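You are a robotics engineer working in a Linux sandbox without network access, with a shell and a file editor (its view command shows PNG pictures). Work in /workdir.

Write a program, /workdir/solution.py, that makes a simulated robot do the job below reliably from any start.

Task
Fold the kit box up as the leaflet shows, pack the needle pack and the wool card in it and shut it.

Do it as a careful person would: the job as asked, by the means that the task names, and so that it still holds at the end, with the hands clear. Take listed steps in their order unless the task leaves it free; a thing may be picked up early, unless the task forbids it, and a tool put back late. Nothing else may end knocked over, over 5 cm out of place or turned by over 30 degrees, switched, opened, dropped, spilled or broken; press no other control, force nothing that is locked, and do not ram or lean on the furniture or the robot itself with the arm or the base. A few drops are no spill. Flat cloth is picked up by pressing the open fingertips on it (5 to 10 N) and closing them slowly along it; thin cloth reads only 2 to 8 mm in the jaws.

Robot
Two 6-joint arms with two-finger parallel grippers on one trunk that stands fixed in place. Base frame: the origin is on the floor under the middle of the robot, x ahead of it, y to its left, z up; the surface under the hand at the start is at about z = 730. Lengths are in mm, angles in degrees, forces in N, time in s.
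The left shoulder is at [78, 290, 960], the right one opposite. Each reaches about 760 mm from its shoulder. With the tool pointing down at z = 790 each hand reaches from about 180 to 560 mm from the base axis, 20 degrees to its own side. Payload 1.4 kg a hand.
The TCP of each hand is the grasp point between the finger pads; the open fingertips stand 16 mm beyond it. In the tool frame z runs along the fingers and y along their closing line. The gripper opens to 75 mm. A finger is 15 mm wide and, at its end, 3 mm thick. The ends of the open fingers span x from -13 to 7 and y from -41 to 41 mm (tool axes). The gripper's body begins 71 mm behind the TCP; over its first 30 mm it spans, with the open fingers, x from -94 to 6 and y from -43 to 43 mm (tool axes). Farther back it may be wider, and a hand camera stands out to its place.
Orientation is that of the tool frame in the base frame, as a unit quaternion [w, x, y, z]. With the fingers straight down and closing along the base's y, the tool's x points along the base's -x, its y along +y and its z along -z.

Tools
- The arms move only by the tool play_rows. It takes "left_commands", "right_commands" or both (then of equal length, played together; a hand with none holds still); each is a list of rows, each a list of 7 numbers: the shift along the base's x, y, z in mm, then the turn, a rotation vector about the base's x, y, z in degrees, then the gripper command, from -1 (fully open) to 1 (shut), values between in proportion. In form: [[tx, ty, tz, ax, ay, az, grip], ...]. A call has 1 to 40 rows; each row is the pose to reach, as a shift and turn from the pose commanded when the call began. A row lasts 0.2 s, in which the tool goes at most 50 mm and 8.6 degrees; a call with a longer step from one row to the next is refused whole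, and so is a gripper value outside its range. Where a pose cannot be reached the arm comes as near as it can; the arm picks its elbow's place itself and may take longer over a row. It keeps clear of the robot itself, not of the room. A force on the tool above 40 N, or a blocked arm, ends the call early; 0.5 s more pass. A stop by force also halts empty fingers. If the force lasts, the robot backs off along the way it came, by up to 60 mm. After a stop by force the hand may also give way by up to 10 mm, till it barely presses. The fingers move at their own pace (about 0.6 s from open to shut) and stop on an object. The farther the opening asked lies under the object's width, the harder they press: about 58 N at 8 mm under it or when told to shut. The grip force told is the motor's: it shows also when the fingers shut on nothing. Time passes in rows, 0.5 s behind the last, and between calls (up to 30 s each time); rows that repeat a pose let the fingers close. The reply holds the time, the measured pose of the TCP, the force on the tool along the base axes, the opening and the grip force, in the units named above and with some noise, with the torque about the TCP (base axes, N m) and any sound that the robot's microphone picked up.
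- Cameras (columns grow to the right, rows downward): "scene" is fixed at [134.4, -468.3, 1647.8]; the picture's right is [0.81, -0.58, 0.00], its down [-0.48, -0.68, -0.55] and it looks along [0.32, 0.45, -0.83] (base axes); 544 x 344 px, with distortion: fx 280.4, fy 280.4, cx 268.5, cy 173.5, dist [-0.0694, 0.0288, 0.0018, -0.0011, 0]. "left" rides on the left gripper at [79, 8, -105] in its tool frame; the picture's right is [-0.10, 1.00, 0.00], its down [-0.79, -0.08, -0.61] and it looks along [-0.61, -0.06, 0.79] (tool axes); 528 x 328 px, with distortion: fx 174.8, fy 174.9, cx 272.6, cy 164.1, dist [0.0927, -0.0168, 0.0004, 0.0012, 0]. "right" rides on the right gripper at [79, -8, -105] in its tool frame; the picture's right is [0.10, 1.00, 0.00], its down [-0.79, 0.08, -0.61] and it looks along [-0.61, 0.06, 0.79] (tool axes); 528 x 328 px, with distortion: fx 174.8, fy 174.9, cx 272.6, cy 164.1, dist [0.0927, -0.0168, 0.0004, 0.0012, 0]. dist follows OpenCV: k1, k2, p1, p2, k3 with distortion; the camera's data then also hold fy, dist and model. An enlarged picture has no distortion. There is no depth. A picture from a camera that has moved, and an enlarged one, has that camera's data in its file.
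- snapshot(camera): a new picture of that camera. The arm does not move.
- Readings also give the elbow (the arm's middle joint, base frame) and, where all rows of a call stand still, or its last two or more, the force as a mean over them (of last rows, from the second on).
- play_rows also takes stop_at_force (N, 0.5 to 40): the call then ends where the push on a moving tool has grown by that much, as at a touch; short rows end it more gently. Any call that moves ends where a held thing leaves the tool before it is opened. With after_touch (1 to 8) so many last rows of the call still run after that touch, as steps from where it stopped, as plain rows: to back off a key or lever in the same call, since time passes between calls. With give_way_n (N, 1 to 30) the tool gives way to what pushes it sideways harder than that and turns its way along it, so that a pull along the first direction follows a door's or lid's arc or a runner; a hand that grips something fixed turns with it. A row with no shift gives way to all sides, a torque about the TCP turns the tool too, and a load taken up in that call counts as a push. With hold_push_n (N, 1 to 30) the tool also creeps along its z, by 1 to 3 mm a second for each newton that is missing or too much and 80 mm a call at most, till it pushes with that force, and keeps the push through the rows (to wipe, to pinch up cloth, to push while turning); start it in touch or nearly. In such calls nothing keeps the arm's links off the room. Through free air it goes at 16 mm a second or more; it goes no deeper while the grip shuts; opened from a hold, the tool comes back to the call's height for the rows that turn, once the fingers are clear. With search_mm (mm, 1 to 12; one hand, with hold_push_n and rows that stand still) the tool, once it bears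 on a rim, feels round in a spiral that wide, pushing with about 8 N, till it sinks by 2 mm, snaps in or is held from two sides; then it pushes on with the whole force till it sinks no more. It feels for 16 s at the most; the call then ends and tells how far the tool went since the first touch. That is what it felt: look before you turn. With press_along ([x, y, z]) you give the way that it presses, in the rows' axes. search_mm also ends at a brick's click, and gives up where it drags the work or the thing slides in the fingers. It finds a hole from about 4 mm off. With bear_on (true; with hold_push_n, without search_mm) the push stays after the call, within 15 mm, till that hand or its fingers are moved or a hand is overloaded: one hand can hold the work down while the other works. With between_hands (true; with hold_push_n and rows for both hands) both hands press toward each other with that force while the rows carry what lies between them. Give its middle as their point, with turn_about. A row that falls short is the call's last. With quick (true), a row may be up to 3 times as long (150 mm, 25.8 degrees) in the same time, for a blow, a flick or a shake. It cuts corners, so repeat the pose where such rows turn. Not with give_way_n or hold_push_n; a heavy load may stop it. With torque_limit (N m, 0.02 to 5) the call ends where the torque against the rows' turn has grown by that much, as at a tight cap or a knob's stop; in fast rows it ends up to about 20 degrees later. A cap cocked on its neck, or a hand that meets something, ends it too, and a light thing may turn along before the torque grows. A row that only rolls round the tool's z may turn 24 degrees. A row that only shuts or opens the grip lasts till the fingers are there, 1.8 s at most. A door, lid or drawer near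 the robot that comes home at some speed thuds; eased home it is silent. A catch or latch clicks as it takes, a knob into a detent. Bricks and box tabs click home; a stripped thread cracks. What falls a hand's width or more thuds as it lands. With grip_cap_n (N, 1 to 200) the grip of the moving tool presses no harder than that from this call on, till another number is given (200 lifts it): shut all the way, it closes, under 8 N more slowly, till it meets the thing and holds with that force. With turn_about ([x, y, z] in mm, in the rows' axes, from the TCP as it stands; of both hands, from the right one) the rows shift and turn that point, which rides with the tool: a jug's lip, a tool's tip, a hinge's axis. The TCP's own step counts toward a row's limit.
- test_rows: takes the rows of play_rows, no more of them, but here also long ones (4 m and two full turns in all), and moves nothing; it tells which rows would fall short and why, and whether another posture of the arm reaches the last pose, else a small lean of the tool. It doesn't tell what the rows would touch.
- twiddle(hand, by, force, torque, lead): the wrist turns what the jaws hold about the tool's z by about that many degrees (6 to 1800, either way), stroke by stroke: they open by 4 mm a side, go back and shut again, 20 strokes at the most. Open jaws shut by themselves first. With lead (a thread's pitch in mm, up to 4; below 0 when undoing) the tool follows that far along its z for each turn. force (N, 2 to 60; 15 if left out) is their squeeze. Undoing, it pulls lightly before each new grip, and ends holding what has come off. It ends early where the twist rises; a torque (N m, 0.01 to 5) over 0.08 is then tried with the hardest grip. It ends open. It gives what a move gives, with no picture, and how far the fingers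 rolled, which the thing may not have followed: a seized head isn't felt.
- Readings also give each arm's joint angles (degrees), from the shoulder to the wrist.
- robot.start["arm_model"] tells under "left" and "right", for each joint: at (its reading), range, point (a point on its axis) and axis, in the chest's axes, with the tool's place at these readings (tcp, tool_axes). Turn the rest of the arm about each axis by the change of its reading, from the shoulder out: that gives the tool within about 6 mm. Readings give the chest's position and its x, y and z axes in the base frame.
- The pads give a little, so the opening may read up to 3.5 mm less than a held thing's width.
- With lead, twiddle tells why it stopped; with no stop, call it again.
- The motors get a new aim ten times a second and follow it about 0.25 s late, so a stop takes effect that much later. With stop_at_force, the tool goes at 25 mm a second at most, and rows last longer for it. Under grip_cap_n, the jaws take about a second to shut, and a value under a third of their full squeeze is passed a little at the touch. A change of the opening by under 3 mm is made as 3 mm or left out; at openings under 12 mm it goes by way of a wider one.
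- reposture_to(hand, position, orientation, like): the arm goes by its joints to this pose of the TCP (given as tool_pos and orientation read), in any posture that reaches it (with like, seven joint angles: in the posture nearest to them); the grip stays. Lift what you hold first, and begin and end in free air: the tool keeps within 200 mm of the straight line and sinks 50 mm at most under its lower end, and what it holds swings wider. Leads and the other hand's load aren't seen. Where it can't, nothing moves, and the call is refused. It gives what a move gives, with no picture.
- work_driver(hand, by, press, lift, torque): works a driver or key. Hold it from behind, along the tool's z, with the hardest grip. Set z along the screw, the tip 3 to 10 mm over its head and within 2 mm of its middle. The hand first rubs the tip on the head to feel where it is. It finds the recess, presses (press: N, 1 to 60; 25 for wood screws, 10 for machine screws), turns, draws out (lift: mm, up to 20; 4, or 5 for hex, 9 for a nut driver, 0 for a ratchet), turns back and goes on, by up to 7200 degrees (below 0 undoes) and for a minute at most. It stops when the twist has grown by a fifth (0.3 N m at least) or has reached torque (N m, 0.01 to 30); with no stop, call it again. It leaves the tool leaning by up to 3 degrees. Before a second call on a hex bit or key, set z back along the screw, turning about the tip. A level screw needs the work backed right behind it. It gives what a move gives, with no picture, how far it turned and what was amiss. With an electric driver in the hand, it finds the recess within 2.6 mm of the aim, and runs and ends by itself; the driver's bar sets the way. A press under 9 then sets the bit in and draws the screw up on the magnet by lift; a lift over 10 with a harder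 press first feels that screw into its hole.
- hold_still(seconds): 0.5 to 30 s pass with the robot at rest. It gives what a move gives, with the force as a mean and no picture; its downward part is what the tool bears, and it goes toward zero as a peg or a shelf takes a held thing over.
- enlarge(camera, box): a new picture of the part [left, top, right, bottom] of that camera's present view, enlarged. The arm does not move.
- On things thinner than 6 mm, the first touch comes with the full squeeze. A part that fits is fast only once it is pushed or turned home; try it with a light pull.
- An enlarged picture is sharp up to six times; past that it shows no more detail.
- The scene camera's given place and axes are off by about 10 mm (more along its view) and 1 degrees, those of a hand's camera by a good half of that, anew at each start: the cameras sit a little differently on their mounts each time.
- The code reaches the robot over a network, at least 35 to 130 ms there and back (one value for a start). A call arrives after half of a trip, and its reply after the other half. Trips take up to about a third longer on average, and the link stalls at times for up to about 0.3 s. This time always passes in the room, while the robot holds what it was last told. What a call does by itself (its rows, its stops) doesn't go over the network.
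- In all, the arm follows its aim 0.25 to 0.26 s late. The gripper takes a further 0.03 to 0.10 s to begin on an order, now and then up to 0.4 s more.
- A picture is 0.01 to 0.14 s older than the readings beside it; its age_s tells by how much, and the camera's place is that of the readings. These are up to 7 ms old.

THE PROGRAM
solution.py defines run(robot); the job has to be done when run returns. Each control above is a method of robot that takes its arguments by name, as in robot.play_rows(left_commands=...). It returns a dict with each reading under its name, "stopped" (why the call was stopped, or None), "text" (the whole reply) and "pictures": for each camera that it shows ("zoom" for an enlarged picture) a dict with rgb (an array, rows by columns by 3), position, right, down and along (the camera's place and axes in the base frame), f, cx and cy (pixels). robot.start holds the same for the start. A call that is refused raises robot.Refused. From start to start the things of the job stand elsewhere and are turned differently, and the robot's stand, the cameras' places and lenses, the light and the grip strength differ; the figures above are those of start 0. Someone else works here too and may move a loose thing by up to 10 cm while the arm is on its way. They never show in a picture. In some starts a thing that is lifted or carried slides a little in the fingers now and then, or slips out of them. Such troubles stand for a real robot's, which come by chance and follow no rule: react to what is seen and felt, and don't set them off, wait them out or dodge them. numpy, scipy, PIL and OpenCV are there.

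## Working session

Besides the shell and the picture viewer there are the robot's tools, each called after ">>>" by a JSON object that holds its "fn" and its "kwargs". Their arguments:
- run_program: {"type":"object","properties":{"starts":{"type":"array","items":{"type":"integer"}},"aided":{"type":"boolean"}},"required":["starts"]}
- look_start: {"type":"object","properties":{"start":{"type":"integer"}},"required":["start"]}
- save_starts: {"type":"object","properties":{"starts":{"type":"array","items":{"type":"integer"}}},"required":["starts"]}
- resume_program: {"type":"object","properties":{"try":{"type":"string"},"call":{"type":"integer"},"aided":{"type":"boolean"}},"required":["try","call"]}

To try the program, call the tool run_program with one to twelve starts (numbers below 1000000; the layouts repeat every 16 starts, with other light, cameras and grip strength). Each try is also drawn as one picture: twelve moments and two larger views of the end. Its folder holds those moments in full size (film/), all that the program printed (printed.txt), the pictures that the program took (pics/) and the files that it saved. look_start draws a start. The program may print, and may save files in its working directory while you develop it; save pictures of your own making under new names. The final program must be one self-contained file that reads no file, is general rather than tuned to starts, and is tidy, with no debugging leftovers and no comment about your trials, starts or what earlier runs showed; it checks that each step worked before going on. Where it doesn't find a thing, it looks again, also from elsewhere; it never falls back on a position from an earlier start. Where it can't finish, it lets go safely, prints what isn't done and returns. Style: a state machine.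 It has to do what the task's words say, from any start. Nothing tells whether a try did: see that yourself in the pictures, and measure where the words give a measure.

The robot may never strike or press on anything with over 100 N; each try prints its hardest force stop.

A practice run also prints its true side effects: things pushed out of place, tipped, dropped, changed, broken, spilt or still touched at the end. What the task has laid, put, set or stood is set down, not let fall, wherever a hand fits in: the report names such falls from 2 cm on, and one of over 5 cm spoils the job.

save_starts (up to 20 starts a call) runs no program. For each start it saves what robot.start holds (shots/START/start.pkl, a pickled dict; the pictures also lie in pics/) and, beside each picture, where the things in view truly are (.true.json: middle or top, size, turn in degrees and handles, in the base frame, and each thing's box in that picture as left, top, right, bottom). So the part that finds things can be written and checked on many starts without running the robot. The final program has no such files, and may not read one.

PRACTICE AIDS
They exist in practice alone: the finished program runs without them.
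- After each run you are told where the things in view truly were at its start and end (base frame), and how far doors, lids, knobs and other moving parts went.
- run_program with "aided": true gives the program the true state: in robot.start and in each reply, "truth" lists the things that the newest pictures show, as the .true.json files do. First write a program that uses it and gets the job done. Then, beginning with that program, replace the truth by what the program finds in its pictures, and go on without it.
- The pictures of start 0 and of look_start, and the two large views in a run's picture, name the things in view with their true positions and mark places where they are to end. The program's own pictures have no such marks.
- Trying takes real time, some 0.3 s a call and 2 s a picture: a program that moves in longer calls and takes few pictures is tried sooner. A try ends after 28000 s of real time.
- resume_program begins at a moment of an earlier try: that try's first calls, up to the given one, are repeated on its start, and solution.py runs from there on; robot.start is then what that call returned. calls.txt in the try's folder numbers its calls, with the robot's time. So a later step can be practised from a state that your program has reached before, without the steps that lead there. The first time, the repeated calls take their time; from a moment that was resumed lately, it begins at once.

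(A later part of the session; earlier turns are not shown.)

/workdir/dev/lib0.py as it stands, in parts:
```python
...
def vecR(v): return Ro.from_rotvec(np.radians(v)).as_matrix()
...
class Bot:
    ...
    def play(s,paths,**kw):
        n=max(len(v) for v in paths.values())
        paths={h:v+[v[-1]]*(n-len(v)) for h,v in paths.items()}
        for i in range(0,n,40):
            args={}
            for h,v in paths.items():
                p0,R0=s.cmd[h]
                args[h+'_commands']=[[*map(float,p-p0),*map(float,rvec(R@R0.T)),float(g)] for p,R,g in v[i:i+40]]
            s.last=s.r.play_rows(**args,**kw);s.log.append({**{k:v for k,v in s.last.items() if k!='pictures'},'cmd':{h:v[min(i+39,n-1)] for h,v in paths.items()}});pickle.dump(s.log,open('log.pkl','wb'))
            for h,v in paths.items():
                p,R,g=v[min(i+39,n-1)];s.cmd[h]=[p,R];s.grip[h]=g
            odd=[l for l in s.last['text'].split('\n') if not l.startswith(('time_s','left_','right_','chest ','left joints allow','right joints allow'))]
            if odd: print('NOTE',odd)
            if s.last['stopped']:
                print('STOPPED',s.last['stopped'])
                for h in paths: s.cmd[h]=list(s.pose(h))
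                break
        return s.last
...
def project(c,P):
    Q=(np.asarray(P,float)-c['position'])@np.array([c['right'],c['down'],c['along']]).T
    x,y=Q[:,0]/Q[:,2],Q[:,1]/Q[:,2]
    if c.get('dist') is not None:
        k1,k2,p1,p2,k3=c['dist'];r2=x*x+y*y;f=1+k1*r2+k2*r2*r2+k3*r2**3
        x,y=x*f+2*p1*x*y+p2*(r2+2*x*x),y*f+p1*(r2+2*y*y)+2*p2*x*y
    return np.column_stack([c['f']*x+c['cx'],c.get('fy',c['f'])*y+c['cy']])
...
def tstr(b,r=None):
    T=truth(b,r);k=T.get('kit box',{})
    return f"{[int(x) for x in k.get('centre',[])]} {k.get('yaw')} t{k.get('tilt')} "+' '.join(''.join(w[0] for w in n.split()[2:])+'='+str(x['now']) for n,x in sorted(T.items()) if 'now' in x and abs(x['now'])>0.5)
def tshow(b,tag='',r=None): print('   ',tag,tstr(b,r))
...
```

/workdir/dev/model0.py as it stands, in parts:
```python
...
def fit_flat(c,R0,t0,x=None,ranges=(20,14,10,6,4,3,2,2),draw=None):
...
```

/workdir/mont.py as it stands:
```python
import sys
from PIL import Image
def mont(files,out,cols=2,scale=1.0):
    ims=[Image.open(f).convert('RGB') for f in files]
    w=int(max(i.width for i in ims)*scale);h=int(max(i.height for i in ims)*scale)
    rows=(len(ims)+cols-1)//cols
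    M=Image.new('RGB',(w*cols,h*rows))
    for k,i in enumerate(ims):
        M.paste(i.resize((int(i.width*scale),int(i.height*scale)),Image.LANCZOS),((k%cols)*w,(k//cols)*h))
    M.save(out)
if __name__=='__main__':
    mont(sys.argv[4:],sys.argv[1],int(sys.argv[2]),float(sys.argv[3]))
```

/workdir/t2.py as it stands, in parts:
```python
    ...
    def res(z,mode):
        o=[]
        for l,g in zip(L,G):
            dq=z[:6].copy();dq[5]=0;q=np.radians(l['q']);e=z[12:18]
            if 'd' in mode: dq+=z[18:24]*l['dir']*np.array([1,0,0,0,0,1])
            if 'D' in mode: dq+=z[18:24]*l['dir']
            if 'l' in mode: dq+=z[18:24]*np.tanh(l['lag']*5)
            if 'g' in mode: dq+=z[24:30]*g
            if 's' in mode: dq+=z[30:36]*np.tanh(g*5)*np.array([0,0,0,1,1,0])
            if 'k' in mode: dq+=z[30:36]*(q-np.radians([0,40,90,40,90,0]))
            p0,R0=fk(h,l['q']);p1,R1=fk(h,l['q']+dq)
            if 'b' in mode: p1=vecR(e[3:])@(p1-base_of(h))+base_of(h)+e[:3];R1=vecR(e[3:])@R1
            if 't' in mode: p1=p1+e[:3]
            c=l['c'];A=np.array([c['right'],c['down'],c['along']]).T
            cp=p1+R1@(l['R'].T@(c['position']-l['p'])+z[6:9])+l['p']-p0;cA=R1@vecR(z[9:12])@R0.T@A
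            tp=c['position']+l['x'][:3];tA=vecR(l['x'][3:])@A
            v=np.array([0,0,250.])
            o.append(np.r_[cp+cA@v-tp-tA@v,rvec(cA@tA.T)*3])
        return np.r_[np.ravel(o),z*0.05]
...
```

View /workdir/v/a.png

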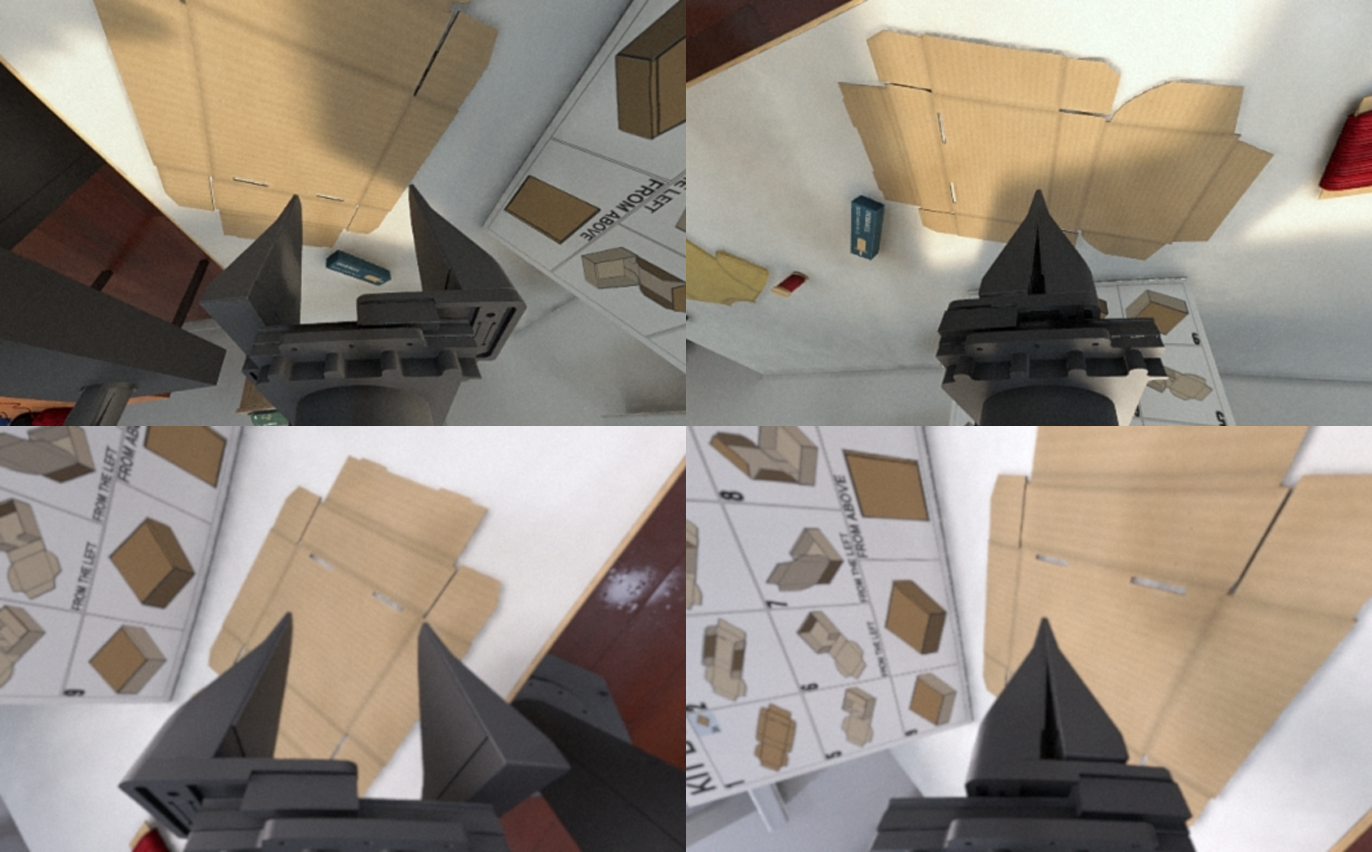

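```bash
mkdir -p /workdir/src && cd /workdir && cat > src/a_geom.py <<'EOF'
import cv2
import numpy as np
from scipy.ndimage import map_coordinates
from scipy.optimize import least_squares
from scipy.spatial.transform import Rotation

X, Y, Z = np.eye(3)
DOWN = np.diag([-1.0, 1.0, -1.0])
TABLE = 730.0
HANDS = ("left", "right")


class Trouble(Exception):
    """A step cannot be done or has not worked."""


# ---------------------------------------------------------------- geometry

def vec(*values):
    return np.array(values, float)


def unit(v):
    return np.asarray(v, float) / np.linalg.norm(v)


def turn(rotvec):
    """Rotation matrix of a rotation vector in degrees."""
    x, y, z = np.radians(rotvec)
    angle = np.sqrt(x * x + y * y + z * z)
    if angle < 1e-12:
        return np.eye(3)
    k = np.array([[0, -z, y], [z, 0, -x], [-y, x, 0]]) / angle
    return np.eye(3) + np.sin(angle) * k + (1 - np.cos(angle)) * k @ k


def rotvec(R):
    return np.degrees(Rotation.from_matrix(R).as_rotvec())


def tool_axes(along, closing):
    """Tool orientation with the fingers along one direction, closing along another."""
    z = unit(along)
    y = unit(closing - z * (closing @ z))
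    return np.column_stack([np.cross(y, z), y, z])


def heading(angle):
    return vec(np.cos(np.radians(angle)), np.sin(np.radians(angle)), 0)


def wrapped(angle):
    return (angle + 180) % 360 - 180


# ---------------------------------------------------------------- arm kinematics

JOINT_RANGE = vec([-148, 173], [-88, 118], [2, 175], [-88, 88], [2, 178], [-118, 118])
UPPER_ARM, FOREARM, FOREARM_BEND, WRIST_LINK = 264.0, 252.24, 13.76, 73.5
WRIST_IN_TOOL = vec(-44, 0, -166.5)
STIFFNESS = vec(80, 80, 80, 10, 10, 10)            # N m per radian
FRICTION_LAG = vec(0.15, 0.65, 0.55, 0.4, 0.38, 0.35)  # degrees
BASE_PLAY = 0.13                                   # degrees, in the first joint


def arm_foot(hand):
    return vec(60, 300 if hand == "left" else -300, 960)


def forward(hand, q):
    """Tool pose and the points shoulder, elbow, first and second wrist joint."""
    sign = -1 if hand == "left" else 1
    out = heading(sign * q[0])

    def link(angle):
        return out * np.sin(np.radians(angle)) + Z * np.cos(np.radians(angle))

    pitch = q[1] + q[2] + q[3]
    shoulder = arm_foot(hand) + 20 * out
    elbow = shoulder + UPPER_ARM * link(q[1])
    wrist = elbow + FOREARM * link(q[1] + q[2] - FOREARM_BEND)
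    centre = wrist + WRIST_LINK * link(pitch)
    axis = link(pitch - 90)
    R = np.column_stack([-axis, vec(-out[1], out[0], 0), link(pitch)])
    R = turn(axis * sign * (90 - q[4])) @ R @ turn(Z * sign * q[5])
    return centre - R @ WRIST_IN_TOOL, R, (shoulder, elbow, wrist, centre)


def inverse(hand, p, R):
    """Joint angles for a tool pose, and the room left to the nearest limit (degrees or mm)."""
    sign = -1 if hand == "left" else 1
    centre = p + R @ WRIST_IN_TOOL - arm_foot(hand)
    swing = np.degrees(np.arctan2(centre[1], centre[0]))
    out = heading(swing)

    def link(angle):
        return out * np.sin(np.radians(angle)) + Z * np.cos(np.radians(angle))

    z = R[:, 2]
    pitch = np.degrees(np.arctan2(z @ out, z[2])) % 360
    wrist = centre - WRIST_LINK * link(pitch) - 20 * out
    reach = np.linalg.norm(wrist)
    bend = np.arccos(np.clip((reach ** 2 - UPPER_ARM ** 2 - FOREARM ** 2) / (2 * UPPER_ARM * FOREARM), -1, 1))
    q2 = np.degrees(np.arctan2(wrist @ out, wrist[2])
                    - np.arctan2(FOREARM * np.sin(bend), UPPER_ARM + FOREARM * np.cos(bend)))
    q3 = np.degrees(bend) + FOREARM_BEND
    axis = link(pitch - 90)
    side = np.degrees(np.arctan2(np.cross(link(pitch), z) @ axis, link(pitch) @ z))
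    roll = (turn(axis * side) @ np.column_stack([-axis, vec(-out[1], out[0], 0), link(pitch)])).T @ R
    q = vec(sign * swing, q2, q3, pitch - q2 - q3, 90 - sign * side,
            sign * np.degrees(np.arctan2(roll[1, 0], roll[0, 0])))
    return q, min(np.min(q - JOINT_RANGE[:, 0]), np.min(JOINT_RANGE[:, 1] - q), UPPER_ARM + FOREARM - reach)


def torques(hand, q, point, force):
    """Joint torques (N m) with which a point of the tool exerts a force."""
    def place(angles):
        p, R, _ = forward(hand, angles)
        return p + R @ point

    here = place(q)
    return vec(*[(place(q + 0.01 * e) - here) @ force for e in np.eye(6)]) / np.radians(0.01) / 1000


def read_pose(reply, hand):
    w, x, y, z = reply[hand + "_orientation"]
    return vec(*reply[hand + "_tool_pos"]), Rotation.from_quat([x, y, z, w]).as_matrix()
EOF
cat > src/b_arm.py <<'EOF'


# ---------------------------------------------------------------- motion

TIP = vec(0, 0, 16)
OPEN = 75.0


class Aim:
    """A true pose for one point of the tool, an opening, and a force to exert with that point."""

    def __init__(self, place, R, width=None, point=TIP, force=(0, 0, 0)):
        self.place, self.R, self.width = np.asarray(place, float), R, width
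        self.point, self.force = np.asarray(point, float), np.asarray(force, float)

    @property
    def tcp(self):
        return self.place - self.R @ self.point

    def but(self, shift=(0, 0, 0), **changes):
        new = Aim(**{**vars(self), **changes})
        new.place = new.place + shift
        return new

    def about(self, point):
        return self.but(place=self.tcp + self.R @ point, point=point)

    def steps_to(self, goal, stride, swing):
        start = self.about(goal.point)
        rotation = rotvec(goal.R @ start.R.T)
        count = int(np.ceil(max(np.linalg.norm(goal.place - start.place) / stride, np.linalg.norm(rotation) / swing,
                                np.linalg.norm(goal.force - start.force) / 5, 1e-6)))
        width = start.width if goal.width is None else goal.width
        return [Aim(start.place + (goal.place - start.place) * t, turn(rotation * t) @ start.R, width, goal.point,
                    start.force + (goal.force - start.force) * t) for t in np.arange(1, count + 1) / count]


class Arm:
    """One arm: how its readings relate to the truth, and what it was last told."""

    def __init__(self, hand, reply):
        self.hand = hand
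        self.errors = np.zeros(18)   # joint zeros, the foot's shift and turn, the camera's shift and turn
        self.command = read_pose(reply, hand)
        self.q = inverse(hand, *self.command)[0]
        self.play = 0.0
        self.drift = np.zeros(6)
        self.trim = np.zeros(6)
        self.read(reply)
        self.aim = Aim(*self.pose(), self.width, np.zeros(3))

    def read(self, reply):
        self.reading = read_pose(reply, self.hand)
        q = inverse(self.hand, *self.reading)[0]
        self.play = np.clip(self.play + (q[0] - self.q[0]) / BASE_PLAY, -1, 1)
        self.q, self.width = q, float(reply[self.hand + "_width"])
        self.force = vec(*reply.get(self.hand + "_mean force", reply[self.hand + "_force"]))

    def true_pose(self, q, play, errors):
        p, R, _ = forward(self.hand, q + errors[:6] - BASE_PLAY * play * np.eye(6)[0])
        foot, tilt = arm_foot(self.hand), turn(errors[9:12])
        return foot + errors[6:9] + tilt @ (p - foot), tilt @ R

    def pose(self):
        return self.true_pose(self.q, self.play, self.errors)

    def place(self, point=TIP):
        p, R = self.pose()
        return p + R @ point

    def joints(self, aim):
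        foot, tilt = arm_foot(self.hand), turn(self.errors[9:12])
        q, room = inverse(self.hand, foot + tilt.T @ (aim.tcp - foot - self.errors[6:9]), tilt.T @ aim.R)
        q = q - self.errors[:6]
        return q, min(room, np.min(q - JOINT_RANGE[:, 0]), np.min(JOINT_RANGE[:, 1] - q))

    def room(self, aims):
        return min(self.joints(aim)[1] for aim in aims)

    def path(self, aims, stride=30, swing=6):
        steps = [self.aim]
        for aim in aims:
            steps += steps[-1].steps_to(aim, stride, swing)
        return steps[1:]

    def order(self, aim):
        """The pose to command so that friction and the soft joints leave the tool at the aim."""
        q = self.joints(aim)[0]
        self.drift = np.clip(self.drift + (q - self.joints(self.aim)[0]) / 0.15, -1, 1)
        self.aim = aim
        lead = FRICTION_LAG * self.drift + self.trim
        lead[0] += BASE_PLAY * self.drift[0]
        if aim.force.any():
            lead += np.degrees(torques(self.hand, q, aim.point, aim.force) / STIFFNESS)
        return forward(self.hand, q + lead)[:2]

    def miss(self):
        p, R = self.pose()
        return self.aim.place - p - R @ self.aim.point, rotvec(self.aim.R @ R.T)

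    def correct(self):
        lag = self.joints(self.aim)[0] - self.q
        lag[0] += BASE_PLAY * self.play
        off = abs(lag) > vec(0.07, 0.08, 0.1, 0.2, 0.2, 0.3)
        self.drift[off] = np.sign(lag[off])
        self.trim[off] = np.clip(self.trim + lag, -2.5, 2.5)[off]


class Body:
    """Both arms, moved along true poses."""

    def __init__(self, robot):
        self.robot = robot
        self.arms = {hand: Arm(hand, robot.start) for hand in HANDS}
        self.reply = robot.start

    def take(self, reply):
        self.reply = reply
        for arm in self.arms.values():
            arm.read(reply)
        return reply

    def move(self, hand, *aims, **options):
        return self.move_both({hand: aims}, **options)

    def move_both(self, aims, stride=30, swing=6, **options):
        """Play the ways; False if the robot stopped on them."""
        paths = {hand: self.arms[hand].path(way, stride, swing) for hand, way in aims.items()}
        for hand, path in paths.items():
            if self.arms[hand].room(path) < 0.5:
                raise Trouble(f"the {hand} hand cannot reach a pose that it needs")
        count = max(map(len, paths.values()))
        for first in range(0, count, 20):
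            if not self.play({hand: [path[min(i, len(path) - 1)] for i in range(first, min(first + 20, count))]
                              for hand, path in paths.items()}, options):
                return False
        return True

    def play(self, paths, options):
        arms = [self.arms[hand] for hand in paths]
        poses = [[arm.command for arm in arms]]
        rows = {arm.hand + "_commands": [] for arm in arms}
        for aims in zip(*paths.values()):
            goals = [arm.order(aim) for arm, aim in zip(arms, aims)]
            steps = [(p - p0, rotvec(R @ R0.T)) for (p0, R0), (p, R) in zip(poses[-1], goals)]
            parts = 1 + int(max(max(np.linalg.norm(d) / 48, np.linalg.norm(r) / 8.4) for d, r in steps))
            for t in np.arange(1, parts + 1) / parts:
                for arm, (p0, R0), (d, r) in zip(arms, poses[-1], steps):
                    row = [*(p0 + d * t - arm.command[0]), *rotvec(turn(r * t) @ R0 @ arm.command[1].T),
                           np.clip(1 - 2 * arm.aim.width / OPEN, -1, 1)]
                    rows[arm.hand + "_commands"].append([float(v) for v in row])
            poses.append(goals)
        reply = self.take(self.robot.play_rows(**rows, **options))
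        short = "approached as far as" in reply["text"]
        for arm, goal in zip(arms, poses[-1]):
            arm.command = goal
            if reply["stopped"] or short:
                arm.command = arm.reading
                arm.aim = Aim(*arm.pose(), arm.aim.width, np.zeros(3))
                arm.drift[:] = arm.trim[:] = 0
        return not (reply["stopped"] or short)

    def settle(self, *hands, within=1.0):
        """Work off what the tool trails its aim by, in free air."""
        for _ in range(4):
            late = [self.arms[hand] for hand in hands
                    if any(np.linalg.norm(m) > within * k for m, k in zip(self.arms[hand].miss(), (1, 0.8)))]
            if not late:
                return
            for arm in late:
                arm.correct()
            self.play({arm.hand: [arm.aim] for arm in late}, {})

    def grip(self, hand, width, cap=None):
        options = {} if cap is None else {"grip_cap_n": cap}
        self.move(hand, self.arms[hand].aim.but(width=width), **options)
        return self.arms[hand].width
EOF
cat > src/dev.py <<'EOF'


import pickle,os
from PIL import Image
np.set_printoptions(precision=1,suppress=True,linewidth=220)
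_LOG=open('log.txt','w')
def log(*a): print(*a,file=_LOG,flush=True)
def things(r):
    t=r.get('truth',[]);t=t['things'] if isinstance(t,dict) else t
    return {x['name']:x for x in t}
def tstr(r):
    T=things(r);k=T.get('kit box',{})
    return f"{[int(x) for x in k.get('centre',[])]} {k.get('yaw')} t{k.get('tilt')} "+' '.join(''.join(w[0] for w in n.split()[2:])+'='+str(x['now']) for n,x in sorted(T.items()) if 'now' in x and abs(x['now'])>0.5)
_take=Body.take
def take(s,r):
    odd=[l for l in r['text'].split('\n') if l and not l.startswith(('time_s','left_','right_','chest ','left joints allow','right joints allow','taken'))]
    if odd or r.get('stopped'): log('NOTE',r.get('stopped'),odd)
    return _take(s,r)
Body.take=take
def keep(b,name,r,key):
    p=r['pictures'][key];Image.fromarray(p['rgb']).save(name+'.png')
    pickle.dump({'pic':p,'truth':r.get('truth'),'arms':{h:dict(vars(a),aim=None) for h,a in b.arms.items()}},open(name+'.pkl','wb'));b.seen=r;return r
def snap(b,cam,name): return keep(b,name,b.robot.snapshot(camera=cam),cam)
def proj(c,P):
    Q=(np.asarray(P,float)-c['position'])@np.array([c['right'],c['down'],c['along']]).T
    return Q[:2]/Q[2]*c['f']+[c['cx'],c['cy']],Q[2]
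def zoomat(b,P,half,name):
    if not hasattr(b,'scene'): b.scene=b.robot.snapshot(camera='scene')['pictures']['scene']
    c=b.scene;(u,v),d=proj(c,P);h=half*c['f']/d;H,W=c['rgb'].shape[:2]
    return keep(b,name,b.robot.enlarge(camera='scene',box=[int(x) for x in(max(0,u-h*1.58),max(0,v-h),min(W,u+h*1.58),min(H,v+h))]),'zoom')
def tbox(b,r=None):
    k=things(r or b.reply).get('kit box')
    if k: b.c0=vec(*k['centre'][:2],TABLE);b.B=turn(Z*k['yaw'])
def rep(b,h,tag=''):
    a=b.arms[h];m=a.miss()
    log(tag,h[0],'at',(a.place(a.aim.point)-b.c0)@b.B,'miss',m[0]@b.B,m[1]@b.B,'F',a.force@b.B,'w',a.width,'|',tstr(b.reply))
def save_state(b,name,extra=None):
    pickle.dump(({h:dict(vars(a),aim=vars(a.aim)) for h,a in b.arms.items()},extra),open(name+'.state','wb'));log('STATE',name,'t',b.reply['time_s'])
def load_state(b,path):
    d,extra=pickle.load(open(path,'rb'))
    for h,v in d.items(): vars(b.arms[h]).update(v);b.arms[h].aim=Aim(**v['aim'])
    return extra
EOF
cat > t4.py <<'EOF'
for f in['lib0','kin','model0']: exec(open(f'dev/{f}.py').read())
print=_print
exec(open('src/a_geom.py').read());exec(open('src/b_arm.py').read())
np.set_printoptions(precision=2)
out=pickle.load(open('cal.pkl','rb'))
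def tips(c,pred):
    g=c['rgb'].astype('f4').max(2);res=[]
    for u,v in pred:
        u0,v0=int(u)-22,int(v)-22;w=g[v0:v0+50,u0:u0+45];lo=np.percentile(w,5);hi=np.median(w[:12]);k=8
        W=cv2.resize(w,None,fx=k,fy=k,interpolation=cv2.INTER_CUBIC)<lo+.55*(hi-lo)
        n,lab,st,_=cv2.connectedComponentsWithStats(W.astype('u1'));i=1+np.argmax(st[1:,4]);yy,xx=np.nonzero(lab==i);t=yy.min()
        res.append([u0+(xx[yy<t+k*1.5].mean()+.5)/k-.5,v0+t/k-.5])
    return np.array(res)
CAL={}
for (D,h),L in out.items():
    a=Arm.__new__(Arm);a.hand=h;obs=[];tp=[]
    for i,l in enumerate(L):
        c=l['c'];q=inverse(h,l['p'],l['R'])[0];A=np.array([c['right'],c['down'],c['along']]).T
        mt=l['R'].T@(c['position']-l['p']);mR=l['R'].T@A
        if i and l['e']<.4 and l['n']>150: obs.append((q,np.sign(l['q'][0]-L[i-1]['q'][0]),mt,mR,c['position']+l['x'][:3],vecR(l['x'][3:])@A))
        if i%4!=3:
            c=pickle.load(open(f'{D}{h}{i:02d}.pkl','rb'))['pic'];P=np.array([[6,-38.5,16],[6,38.5,16]]);tp.append(tips(c,project(c,l['p']+P@l['R'].T)))
    tp=np.median(tp,0);mt=np.mean([o[2] for o in obs],0);mR=Ro.from_matrix([o[3] for o in obs]).mean().as_matrix()
    def res(z,wt):
        o=[];t=mt+z[12:15];M=turn(z[15:])@mR
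        for q,pl,_,_,P,A in obs:
            p,R=a.true_pose(q,pl,z);v=vec(0,0,250);o.append(np.r_[p+R@t+R@M@v-P-A@v,rotvec(R@M@A.T)*4])
        cc=dict(c,position=t,right=M[:,0],down=M[:,1],along=M[:,2])
        e=(project(cc,np.array([[6,-38.5,16],[6,38.5,16]]))-tp).ravel()
        return np.r_[np.ravel(o),e*wt,z/np.array([2]*6+[8]*3+[1]*3+[6]*3+[.7]*3)]
    for wt in(0,5):
        r=least_squares(res,np.zeros(18),args=(wt,));e=r.fun[:-22].reshape(-1,6)
        print(D,h,mt,np.sqrt((e**2).mean(0)),r.x,res(r.x,1)[-22:-18])
    CAL[D,h]=r.x
pickle.dump(CAL,open('cal2.pkl','wb'))
EOF
python3 t4.py
```

```text
runs/009_start15/ left [  77.66    8.34 -103.39] [0.64 0.89 0.93 0.66 0.87 0.51] [ -0.52   0.8    0.81   2.73  -3.16   1.07  14.     4.96  -5.24   0.47  -1.56   0.13  10.28   1.9  -14.28   0.27  -0.55  -0.17] [ 1.07 -1.98 -1.98 -1.12]
runs/009_start15/ left [  77.66    8.34 -103.39] [0.99 1.2  1.04 0.62 0.96 0.5 ] [ -0.61   0.55   0.95   2.52  -3.13   1.07  12.8    5.09  -0.81   0.58  -1.28   0.15   9.5    1.55 -10.58   0.22  -0.5   -0.06] [ 0.43 -0.23 -0.7   0.34]
runs/009_start15/ right [  78.84   -7.47 -105.35] [0.89 0.69 0.69 0.66 1.18 0.87] [ 0.2   0.4   0.29 -0.46  0.79  2.19 -0.73  0.73 -0.06 -0.37 -0.83  0.05  8.74  4.1   2.07  0.05 -0.95  0.13] [ 2.7  -0.41  0.35 -0.18]
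runs/009_start15/ right [  78.84   -7.47 -105.35] [1.15 0.79 0.77 0.56 1.28 0.84] [ 0.16  0.17  0.26 -0.39  0.87  1.58 -1.68  0.23  1.33 -0.4  -0.63  0.04  7.76  6.17  4.02  0.11 -0.9   0.67] [ 0.5   0.27 -0.27 -0.07]
runs/009_start7/ left [  80.1     7.64 -105.43] [0.55 0.87 0.71 0.59 0.71 0.4 ] [ 0.34  0.2   0.04 -1.18  1.25  1.63 -6.66 -0.   -3.52  0.35 -0.91 -0.09  5.04  2.69 -2.55 -0.6  -0.01 -0.27] [ 0.92 -1.61 -2.13 -1.07]
runs/009_start7/ left [  80.1     7.64 -105.43] [0.98 1.02 0.83 0.57 0.77 0.4 ] [ 0.34 -0.15  0.27 -1.42  1.26  1.54 -7.61  0.64  0.32  0.53 -0.66 -0.08  4.18  1.94  0.78 -0.65  0.03 -0.34] [ 0.38 -0.16 -0.59  0.29]
runs/009_start7/ right [  79.77   -7.73 -105.55] [0.76 1.63 1.05 0.77 1.48 0.73] [ 0.17  0.83 -0.58 -0.17  0.61  1.68 -4.7  -2.18 -4.89 -0.13 -1.11  0.04 -2.76 -2.23  8.44 -0.95 -0.63  0.28] [ 1.37 -0.97 -2.34 -1.77]
runs/009_start7/ right [  79.77   -7.73 -105.55] [1.05 1.79 1.16 0.67 1.58 0.66] [ 0.15  0.37 -0.6  -0.23  0.75  1.96 -6.57 -2.87 -1.13 -0.34 -0.66  0.04 -4.21 -2.81 12.22 -0.94 -0.55 -0.06] [ 0.36  0.09 -0.42 -0.02]
```

```bash
cd /workdir && sed -i 's/e=(project(cc,np.array(\[\[6,-38.5,16\],\[6,38.5,16\]\]))-tp)/e=(project(cc,np.array([[5.5,-39.6,15.5],[5.5,39.6,15.5]]))-tp)/' t4.py && python3 t4.py | cut -c50- && cat > dev/e5.py <<'EOF'
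def run(robot):
    b=Body(robot);tbox(b,robot.start)
    C=pickle.load(open('/workdir/cal2.pkl','rb'))
    for h in HANDS: b.arms[h].errors=C['runs/009_start15/',h];b.arms[h].aim=Aim(*b.arms[h].pose(),75,np.zeros(3))
    W=lambda u,v,z:b.c0+b.B@[u,v,z]
    h='left';a=b.arms[h]
    b.move('right',Aim([280,-330,950],DOWN))
    R0=turn(-90*Z)@DOWN
    def A(u,z,roll,w,f=0,y=37.5): return Aim(W(u,10,z),b.B@turn(Y*roll)@R0,w,(0,y,16),(0,0,-f))
    def go(tag,*aims,**k): b.move(h,*aims,**k);rep(b,h,tag)
    def press(roll=-2.3):
        go('above',A(-76,30,roll,75));b.settle(h);rep(b,h,'settled')
        go('low',A(-76,6,roll,75));b.settle(h);go('press',A(-76,3,roll,75,14))
    press();snap(b,h,'l1')
    def pas(rolls,cap,name):
        go('pinch',A(-76,3,-2.3,0,14,30),grip_cap_n=cap)
        for r in rolls: go(r,A(-76,3,r,0,14,30))
        zoomat(b,W(-100,0,30),130,name)
        go('open',a.aim.but(width=75));go('up',a.aim.but(Z*30,force=(0,0,0)))
        tbox(b)
    pas((3,8,12,16),8,'z1')
    press();pas((8,16,24,32),8,'z2')
    press();pas((10,20,30),8,'z3')
    press();pas((10,20,30),8,'z4')
    log(tstr(robot.hold_still(seconds=10)))
EOF
cat > mk.sh <<'EOF'
#!/bin/bash
cd /workdir; cat "$@" > solution.py; python3 -m py_compile solution.py
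EOF
./mk.sh src/a_geom.py src/b_arm.py src/dev.py dev/e5.py
```

```text
[0.64 0.89 0.93 0.66 0.87 0.51] [ -0.52   0.8    0.81   2.73  -3.16   1.07  14.     4.96  -5.24   0.47  -1.56   0.13  10.28   1.9  -14.28   0.27  -0.55  -0.17] [-0.11 -1.12 -0.62 -0.43]
[0.68 0.96 0.98 0.66 0.88 0.51] [ -0.57   0.71   0.8    2.72  -3.14   1.25  13.65   4.94  -4.09   0.49  -1.44   0.14  10.35   1.95 -13.18   0.24  -0.55   0.06] [-0.07 -0.21 -0.15  0.12]
 [0.89 0.69 0.69 0.66 1.18 0.87] [ 0.2   0.4   0.29 -0.46  0.79  2.19 -0.73  0.73 -0.06 -0.37 -0.83  0.05  8.74  4.1   2.07  0.05 -0.95  0.13] [1.21 0.33 1.63 0.76]
 [0.96 0.74 0.73 0.6  1.21 0.91] [ 0.14  0.45  0.26 -0.36  0.85  1.56 -0.69  1.15 -1.31 -0.21 -0.84  0.04  8.86  6.12  1.35  0.11 -0.96  0.68] [ 0.07  0.17  0.22 -0.12]
0.55 0.87 0.71 0.59 0.71 0.4 ] [ 0.34  0.2   0.04 -1.18  1.25  1.63 -6.66 -0.   -3.52  0.35 -0.91 -0.09  5.04  2.69 -2.55 -0.6  -0.01 -0.27] [-0.34 -0.69 -0.68 -0.35]
0.54 0.91 0.75 0.59 0.71 0.42] [ 0.33  0.08  0.08 -1.21  1.26  1.65 -6.66  0.08 -2.85  0.38 -0.82 -0.08  5.14  2.33 -1.9  -0.63 -0.02 -0.23] [-0.07 -0.14 -0.1   0.09]
[0.76 1.63 1.05 0.77 1.48 0.73] [ 0.17  0.83 -0.58 -0.17  0.61  1.68 -4.7  -2.18 -4.89 -0.13 -1.11  0.04 -2.76 -2.23  8.44 -0.95 -0.63  0.28] [-0.24 -0.15 -0.94 -0.78]
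[0.76 1.65 1.06 0.73 1.5  0.72] [ 0.17  0.7  -0.57 -0.2   0.63  2.06 -5.12 -2.27 -3.95 -0.21 -1.    0.04 -3.06 -3.15  9.34 -0.96 -0.61 -0.11] [ 0.05  0.   -0.1  -0.01]
```

>>> {"fn": "run_program", "kwargs": {"starts": [15], "aided": true}}

```text
start 15: the program ran to its end; ended at 89 s after 77 calls; force stops 0; side effects: none; picture: runs/010_start15/film.png
truly, at the start (base frame, mm): kit box middle [443.0, 50.0, 731.0], turned -23.0 degrees; needle pack middle [490.0, -221.0, 740.0], turned -45.0 degrees; kit box inside top [443.0, 52.0, 733.0], turned -23.0 degrees; wool card middle [515.0, 435.0, 739.0], turned -1.0 degrees; kit box left back ear middle [379.0, 187.0, 731.0], turned to 0.0 degrees (shut 90.0, open 0.0); kit box left lid wing middle [427.0, 276.0, 731.0], turned to 0.0 degrees (shut 90.0, open 0.0); kit box back wall middle [482.0, 144.0, 731.0], turned to -0.0 degrees (shut 90.0, open 0.0); kit box left side middle [339.0, 93.0, 731.0], turned to -0.0 degrees (shut 90.0, open 0.0); kit box lid middle [520.0, 234.0, 731.0], turned to 0.0 degrees (shut 90.0, open 0.0); kit box left front ear middle [300.0, -1.0, 731.0], turned to -0.0 degrees (shut 90.0, open 0.0); kit box inner wall middle [381.0, -97.0, 731.0], turned to -0.0 degrees (shut 90.0, open 0.0); kit box wall top middle [392.0, -71.0, 731.0], turned to -0.0 degrees (shut 90.0, open 0.0); kit box front wall middle [403.0, -44.0, 731.0], turned to -0.0 degrees (shut 90.0, open 0.0); kit box lid flap middle [556.0, 319.0, 731.0], turned to 0.0 degrees (shut 90.0, open 0.0); kit box right back ear middle [585.0, 100.0, 731.0], turned to 0.0 degrees (shut 90.0, open 0.0); kit box right lid wing middle [615.0, 197.0, 731.0], turned to 0.0 degrees (shut 90.0,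 open 0.0)
truly, at the end (base frame, mm): kit box middle [407.0, 55.0, 731.0], turned -25.0 degrees; needle pack middle [490.0, -221.0, 740.0], turned -45.0 degrees; kit box inside top [408.0, 57.0, 733.0], turned -25.0 degrees; wool card middle [515.0, 435.0, 739.0], turned -1.0 degrees; kit box left side middle [306.0, 103.0, 732.0], turned to 0.1 degrees (shut 90.0, open 0.0); kit box left back ear middle [349.0, 195.0, 732.0], turned to 0.5 degrees (shut 90.0, open 0.0); kit box left front ear middle [262.0, 11.0, 732.0], turned to 0.6 degrees (shut 90.0, open 0.0); kit box back wall middle [451.0, 148.0, 732.0], turned to 0.0 degrees (shut 90.0, open 0.0); kit box front wall middle [364.0, -37.0, 732.0], turned to 0.1 degrees (shut 90.0, open 0.0); kit box wall top middle [351.0, -63.0, 732.0], turned to -0.0 degrees (shut 90.0, open 0.0); kit box inner wall middle [339.0, -89.0, 732.0], turned to -0.0 degrees (shut 90.0, open 0.0); kit box left lid wing middle [402.0, 282.0, 732.0], turned to 0.0 degrees (shut 90.0, open 0.0); kit box right side middle [509.0, 8.0, 731.0], turned to -0.0 degrees (shut 90.0, open 0.0); kit box lid middle [492.0, 236.0, 732.0], turned to -0.0 degrees (shut 90.0, open 0.0); kit box right back ear middle [552.0, 100.0, 732.0], turned to 0.1 degrees (shut 90.0, open 0.0); kit box right front ear middle [465.0, -85.0, 732.0], turned to 0.1 degrees (shut 90.0, open 0.0)
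truly, parts that move: kit box left back ear turns from 90 (shut) to 0 (open) degrees: 0 at the start, 0 to 0.5 on the way, 0.5 at the end; kit box left lid wing turns from 90 (shut) to 0 (open) degrees: 0 at the start, 0 to 0 on the way, 0 at the end; kit box back wall turns from 90 (shut) to 0 (open) degrees: -0 at the start, -0 to 0.2 on the way, 0 at the end; kit box left side turns from 90 (shut) to 0 (open) degrees: -0 at the start, -0 to 0.3 on the way, 0.1 at the end; kit box lid turns from 90 (shut) to 0 (open) degrees: 0 at the start, -0.2 to 0 on the way, -0 at the end; kit box left front ear turns from 90 (shut) to 0 (open) degrees: -0 at the start, -0 to 0.6 on the way, 0.6 at the end; kit box inner wall turns from 90 (shut) to 0 (open) degrees: -0 at the start, -0 to -0 on the way, -0 at the end; kit box wall top turns from 90 (shut) to 0 (open) degrees: -0 at the start, -0 to -0 on the way, -0 at the end
```

```bash
cd /workdir && cat runs/010_start15/log.txt | cut -c1-170; python3 mont.py v/a.png 2 1 runs/010_start15/{l1,z1,z2,z3}.png
```

```text
above l at [-78.3  10.2  29.5] miss [ 2.3 -0.2  0.5] [-0.2  0.  -0.1] F [0.7 0.6 0.2] w 74.9 | [443, 50, 731] -23.0 t0 
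settled l at [-75.1  10.4  30.5] miss [-0.9 -0.4 -0.5] [-0.   0.2 -0.3] F [-1.   0.6  0.3] w 74.9 | [443, 50, 731] -23.0 t0 
low l at [-76.9  11.5   6.6] miss [ 0.9 -1.5 -0.6] [-0.2 -0.3 -0.3] F [-1.1 -0.2  1.3] w 74.9 | [443, 50, 731] -23.0 t0 
press l at [-83.8   6.3  -2. ] miss [7.8 3.7 5. ] [ 0.8 -2.3  0.5] F [-0.7 -0.4 11.6] w 74.9 | [443, 50, 731] -23.0 t0 
pinch l at [-84.    6.3  -2. ] miss [8.  3.7 5. ] [ 0.6 -2.6  0.7] F [ 0.5 -2.3 13.2] w 49.5 | [440, 51, 731] -23.0 t0 
3 l at [-79.7   5.5  -2.2] miss [3.7 4.5 5.2] [ 1.  -1.4  0.8] F [ 1.8  0.2 11.1] w 35.6 | [438, 51, 731] -23.0 t0 
8 l at [-76.    5.8  -3.9] miss [-0.   4.2  6.9] [ 1.  -0.4  0.7] F [ 1.8 -0.6 11.2] w 20.8 | [435, 52, 731] -24.0 t0 
12 l at [-72.9   5.3  -6.5] miss [-3.1  4.7  9.5] [1.5 0.5 0.6] F [-0.1 -0.3 11. ] w 0.0 | [429, 53, 731] -24.0 t0 
16 l at [-73.1   5.3  -7.9] miss [-2.9  4.7 10.9] [1.4 0.7 0.7] F [ 0.3 -0.2  8.2] w 0.0 | [429, 53, 731] -24.0 t0 
open l at [-105.4    8.1    2. ] miss [29.4  1.9  1. ] [ 1.1 -6.7 -0.8] F [-1.2 -1.4 14.3] w 74.2 | [429, 53, 731] -24.0 t0 
up l at [-78.6   9.4  31.8] miss [2.6 0.6 1.2] [ 0.6 -0.7  0. ] F [-0.8 -0.2 -1.2] w 74.9 | [430, 53, 732] -24.0 t0 
above l at [-76.8  11.2  29. ] miss [ 0.8 -1.2  1. ] [-0.3  0.1 -0.1] F [ 2.4 -0.9 -1.7] w 74.9 | [430, 53, 732] -24.0 t0 
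settled l at [-75.5  12.   30.8] miss [-0.5 -2.  -0.8] [-0.4 -0.3 -0.2] F [ 0.   0.  -1.2] w 74.9 | [430, 53, 732] -24.0 t0 
low l at [-74.3  12.1   6.8] miss [-1.7 -2.1 -0.8] [-0.2  0.2 -0.4] F [-0.2 -0.6  1.4] w 74.9 | [430, 53, 732] -24.0 t0 
press l at [-88.2  11.2  -2.4] miss [12.2 -1.2  5.4] [ 0.3 -2.4 -0.5] F [ 0.3  0.9 13.2] w 74.9 | [429, 53, 731] -24.0 t0 
pinch l at [-87.7   9.8  -1.6] miss [11.7  0.2  4.6] [ 0.1 -2.8  0.1] F [ 0.4  1.3 10.7] w 50.8 | [427, 54, 731] -24.0 t0 
8 l at [-81.5   9.5  -3.1] miss [5.5 0.5 6.1] [ 0.6 -1.4  0.3] F [ 1.5 -1.2  9.3] w 30.4 | [422, 54, 731] -25.0 t0 
16 l at [-79.2   8.9  -6.4] miss [3.2 1.1 9.4] [ 0.9 -0.6  0.5] F [-0.7  1.3  6.2] w 14.9 | [418, 55, 731] -25.0 t0 
24 l at [-76.9   8.4 -11.3] miss [ 0.9  1.6 14.3] [1.  0.1 0.7] F [-0.8  1.   6.4] w 0.0 | [415, 56, 731] -25.0 t0 
32 l at [-78.1   8.7 -14.7] miss [ 2.1  1.3 17.7] [1.1 0.  0.5] F [-2.5  1.1  7.6] w 0.0 | [415, 56, 731] -25.0 t0 
open l at [-106.9   10.4    4.6] miss [30.9 -0.4 -1.6] [ 0.3 -7.3 -1.3] F [-3.5  0.1 11.2] w 73.6 | [415, 56, 731] -25.0 t0 
up l at [-76.6   9.2  35.3] miss [ 0.6  0.8 -2.3] [ 0.8 -0.3  0.1] F [ 0.1  0.4 -0.5] w 74.6 | [419, 54, 731] -25.0 t0 
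above l at [-75.9  11.6  31.3] miss [-0.1 -1.6 -1.3] [-0.2 -0.1 -0.1] F [ 2.1 -0.7  0. ] w 74.6 | [419, 54, 731] -25.0 t0 
settled l at [-76.7   9.4  30.2] miss [ 0.7  0.6 -0.2] [ 0.1 -0.1  0. ] F [ 0.6 -0.4 -1.1] w 74.6 | [419, 54, 731] -25.0 t0 
low l at [-77.2   9.9   6.9] miss [ 1.2  0.1 -0.9] [ 0.2 -0.2 -0.1] F [ 0.1 -0.   0.3] w 74.6 | [419, 54, 731] -25.0 t0 
press l at [-89.4  10.9  -2.3] miss [13.4 -0.9  5.3] [ 0.4 -2.5 -0.3] F [-1.5  0.1 16.7] w 74.6 | [419, 54, 731] -25.0 t0 
pinch l at [-88.3   9.7  -1.6] miss [12.3  0.3  4.6] [-0.1 -3.   0.1] F [ 0.2 -0.1 11.1] w 53.1 | [416, 55, 731] -25.0 t0 
10 l at [-82.2   9.3  -3.6] miss [6.2 0.7 6.6] [ 0.7 -1.4  0.3] F [-0.7  1.3 11. ] w 32.3 | [413, 55, 731] -25.0 t0 
20 l at [-79.    8.8  -7.1] miss [ 3.   1.2 10.1] [ 0.5 -0.4  0.4] F [-0.2  0.   8.4] w 16.5 | [409, 56, 731] -26.0 t0 
30 l at [-75.8   8.2 -14.5] miss [-0.2  1.8 17.5] [1.4 0.7 0.4] F [-0.8  0.3  6.9] w 0.0 | [407, 56, 731] -26.0 t0 lfe=0.6
open l at [-105.     9.9    3.6] miss [29.   0.1 -0.6] [ 0.6 -6.7 -1.5] F [-3.4 -0.4 11.5] w 73.6 | [408, 56, 731] -26.0 t0 lfe=0.6
up l at [-77.4   9.   34. ] miss [ 1.4  1.  -1. ] [ 0.7 -0.  -0.1] F [-0.4 -0.8 -0.7] w 74.6 | [416, 54, 731] -25.0 t0 lfe=0.6
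above l at [-75.8  12.   31.5] miss [-0.2 -2.  -1.5] [-0.2  0.2 -0.2] F [ 2.3 -1.  -0.5] w 74.6 | [416, 54, 731] -25.0 t0 lfe=0.6
settled l at [-79.7  11.7  27.6] miss [ 3.7 -1.7  2.4] [-0.4 -0.3  0. ] F [-0.4 -0.1  1.1] w 74.6 | [416, 54, 731] -25.0 t0 lfe=0.6
low l at [-82.7  13.2   3.9] miss [ 6.7 -3.2  2.1] [-0.3 -0.5  0. ] F [ 0.1 -0.6  0.5] w 74.6 | [416, 54, 731] -25.0 t0 lfe=0.6
press l at [-83.2   9.2  -2.4] miss [7.2 0.8 5.4] [ 0.6 -1.1 -0.1] F [-1.1 -2.1 16.1] w 74.6 | [416, 54, 731] -25.0 t0 lfe=0.6
pinch l at [-84.5   8.5  -2.1] miss [8.5 1.5 5.1] [ 0.  -2.3  0.4] F [-1.5 -2.4 14.4] w 58.4 | [414, 54, 731] -25.0 t0 lfe=0.6
10 l at [-79.2   8.7  -2.5] miss [3.2 1.3 5.5] [ 0.2 -0.9  0.7] F [-0.3  0.1 12.9] w 43.2 | [412, 55, 731] -25.0 t0 lfe=0.6
20 l at [-74.7   8.3  -5.5] miss [-1.3  1.7  8.5] [0.6 0.2 0.6] F [-0.6  0.3 11.3] w 27.1 | [408, 56, 731] -25.0 t0 lfe=0.6
30 l at [-71.3   7.5 -11.2] miss [-4.7  2.5 14.2] [1.  0.9 0.7] F [ 0.2 -0.7  7.1] w 10.9 | [406, 56, 731] -25.0 t0 lfe=0.6
open l at [-100.1    8.2    4. ] miss [24.1  1.8 -1. ] [ 0.7 -6.  -1.2] F [-0.2 -1.3 13.2] w 74.2 | [405, 56, 731] -25.0 t0 lfe=0.6
up l at [-77.4   8.   29.1] miss [1.4 2.  3.9] [ 0.7 -0.4  0. ] F [ 1.  -0.5 -1.3] w 74.9 | [407, 55, 731] -25.0 t0 lfe=0.6
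[407, 55, 731] -25.0 t0 lfe=0.6
```

View /workdir/v/a.png

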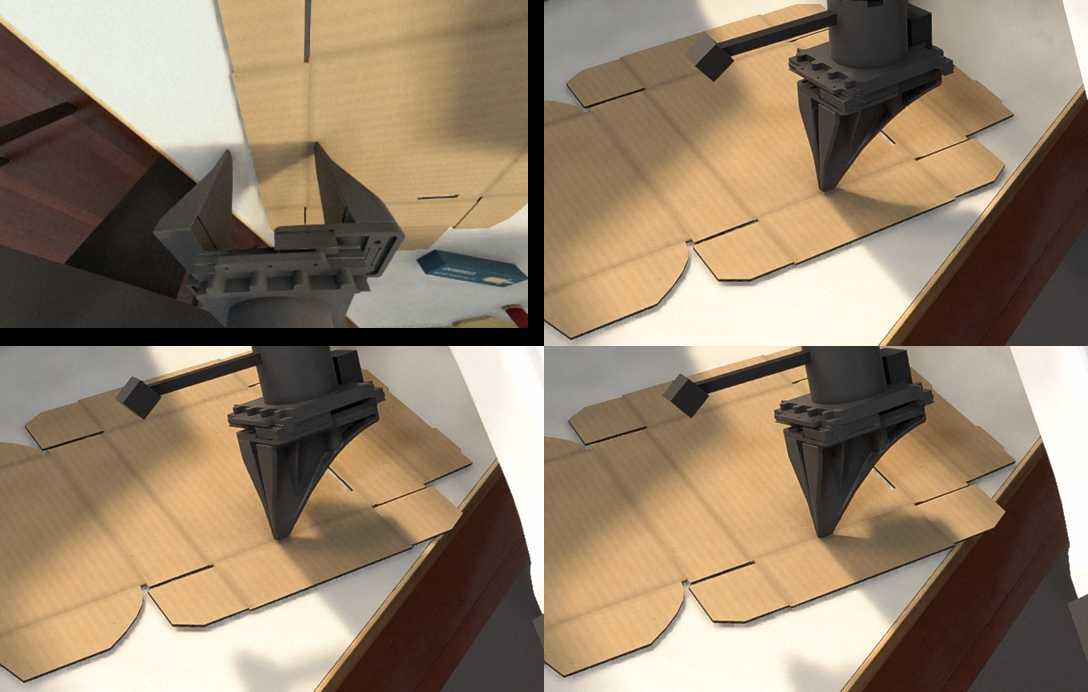

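```bash
cd /workdir && cat > t5.py <<'EOF'
for f in['lib0','kin','model0']: exec(open(f'dev/{f}.py').read())
print=_print
exec(open('src/a_geom.py').read());exec(open('src/b_arm.py').read())
np.set_printoptions(precision=2)
import sys
d=pickle.load(open(sys.argv[1]+'.pkl','rb'));h='left';a=Arm.__new__(Arm);vars(a).update(d['arms'][h]);c=d['pic']
p0,R0=a.reading;A=np.array([c['right'],c['down'],c['along']]).T;mt=R0.T@(c['position']-p0)+a.errors[12:15];M=turn(a.errors[15:])@R0.T@A
p,R=a.pose();cc=dict(c,position=p+R@mt,right=R@M[:,0],down=R@M[:,1],along=R@M[:,2])
k=[t for t in d['truth'] if t['name']=='kit box'][0];c0=vec(*k['centre'][:2],730);B=turn(Z*k['yaw'])
x,e,n=fit_flat(cc,B,c0+[0,0,1.5],draw='v/a.png');print(x,e,n);Q=vecR(x[3:])
for y in(-37.5,37.5):
    t=p+R@[0,y,16];t2=cc['position']+x[:3]+Q@(t-cc['position']);print((t-c0)@B,(t2-c0)@B)
EOF
python3 t5.py runs/010_start15/l1
```

```text
[ 1.83 -1.25  4.95  0.44 -0.52 -0.33] 0.2066312034799546 97
[-158.79    7.02   -2.05] [-156.44    8.27    1.69]
[-83.79   6.33  -2.03] [-81.45   7.14   2.1 ]
```

View /workdir/v/a.png

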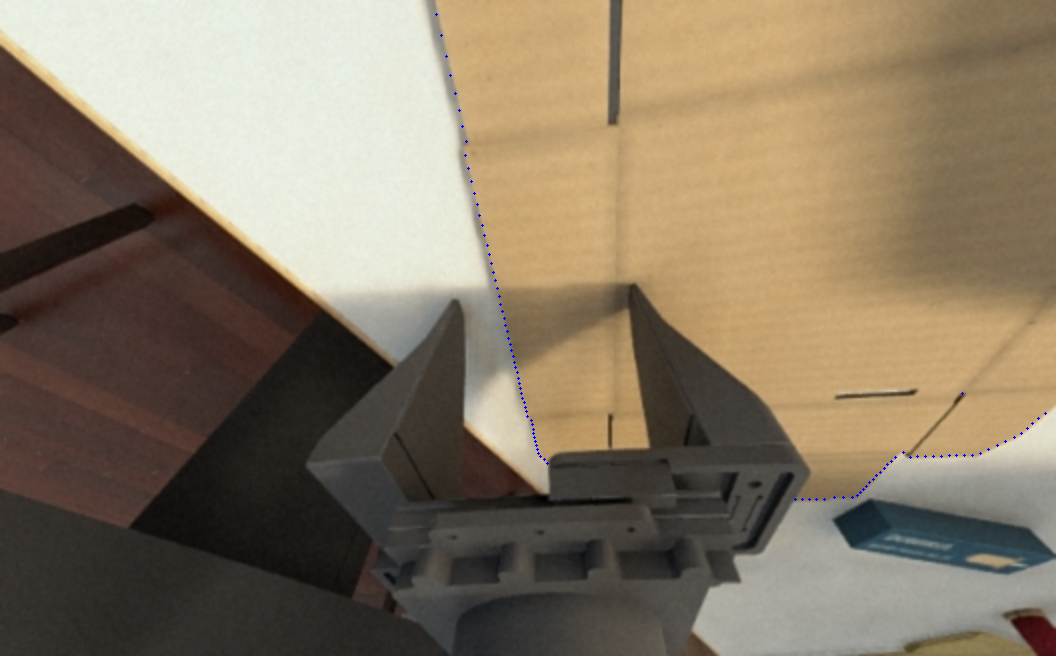

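```bash
cd /workdir && python3 - <<'EOF'
s=open('src/b_arm.py').read()
s=s.replace("""            lead += np.degrees(torques(self.hand, q, aim.point, aim.force) / STIFFNESS)""","""            lead += np.degrees(torques(self.hand, q, aim.point, aim.force) / STIFFNESS)""")
open('src/b_arm.py','w').write(s)
s=open('src/a_geom.py').read()
s=s.replace("STIFFNESS = vec(80, 80, 80, 10, 10, 10)  ","STIFFNESS = vec(70, 68, 68, 9.6, 9.6, 9.6)")
open('src/a_geom.py','w').write(s)
EOF
cat > dev/e5.py <<'EOF'
def run(robot):
    b=Body(robot);tbox(b,robot.start)
    C=pickle.load(open('/workdir/cal2.pkl','rb'))
    for h in HANDS: b.arms[h].errors=C['runs/009_start15/',h];b.arms[h].aim=Aim(*b.arms[h].pose(),75,np.zeros(3))
    W=lambda u,v,z:b.c0+b.B@[u,v,z]
    h='left';a=b.arms[h]
    b.move('right',Aim([280,-330,950],DOWN))
    R0=turn(-90*Z)@DOWN
    def A(u,z,roll,w,f=0,y=37.5): return Aim(W(u,10,z),b.B@turn(Y*roll)@R0,w,(0,y,16),(0,0,-f))
    def go(tag,*aims,**k): b.move(h,*aims,**k);rep(b,h,tag)
    def press(roll=-2.5):
        go('above',A(-70,30,roll,75));go('low',A(-70,9,roll,75));b.settle(h);rep(b,h,'settled')
        go('touch',A(-70,-3,roll,75),stride=6);go('press',a.aim.about(vec(0,10,16)).but(force=(0,0,-12)))
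    press();snap(b,h,'l1')
    def pas(rolls,cap,name):
        go('pinch',a.aim.but(width=0),grip_cap_n=cap)
        y=a.width/2;p=a.aim.about(vec(0,y,16))
        for r in rolls: go(r,p.but(R=b.B@turn(Y*r)@R0))
        zoomat(b,W(-100,0,30),130,name)
        go('ease',a.aim.but(force=(0,0,0)));go('open',a.aim.but(Z*12,width=75));go('up',a.aim.but(Z*30))
        tbox(b)
    pas((3,8,12,16),6,'z1')
    press();pas((8,16,24,32),6,'z2')
    press();pas((10,20,30),6,'z3')
    press();pas((10,20,30),6,'z4')
    log(tstr(robot.hold_still(seconds=10)))
EOF
./mk.sh src/a_geom.py src/b_arm.py src/dev.py dev/e5.py
```

```text
(no output)
```

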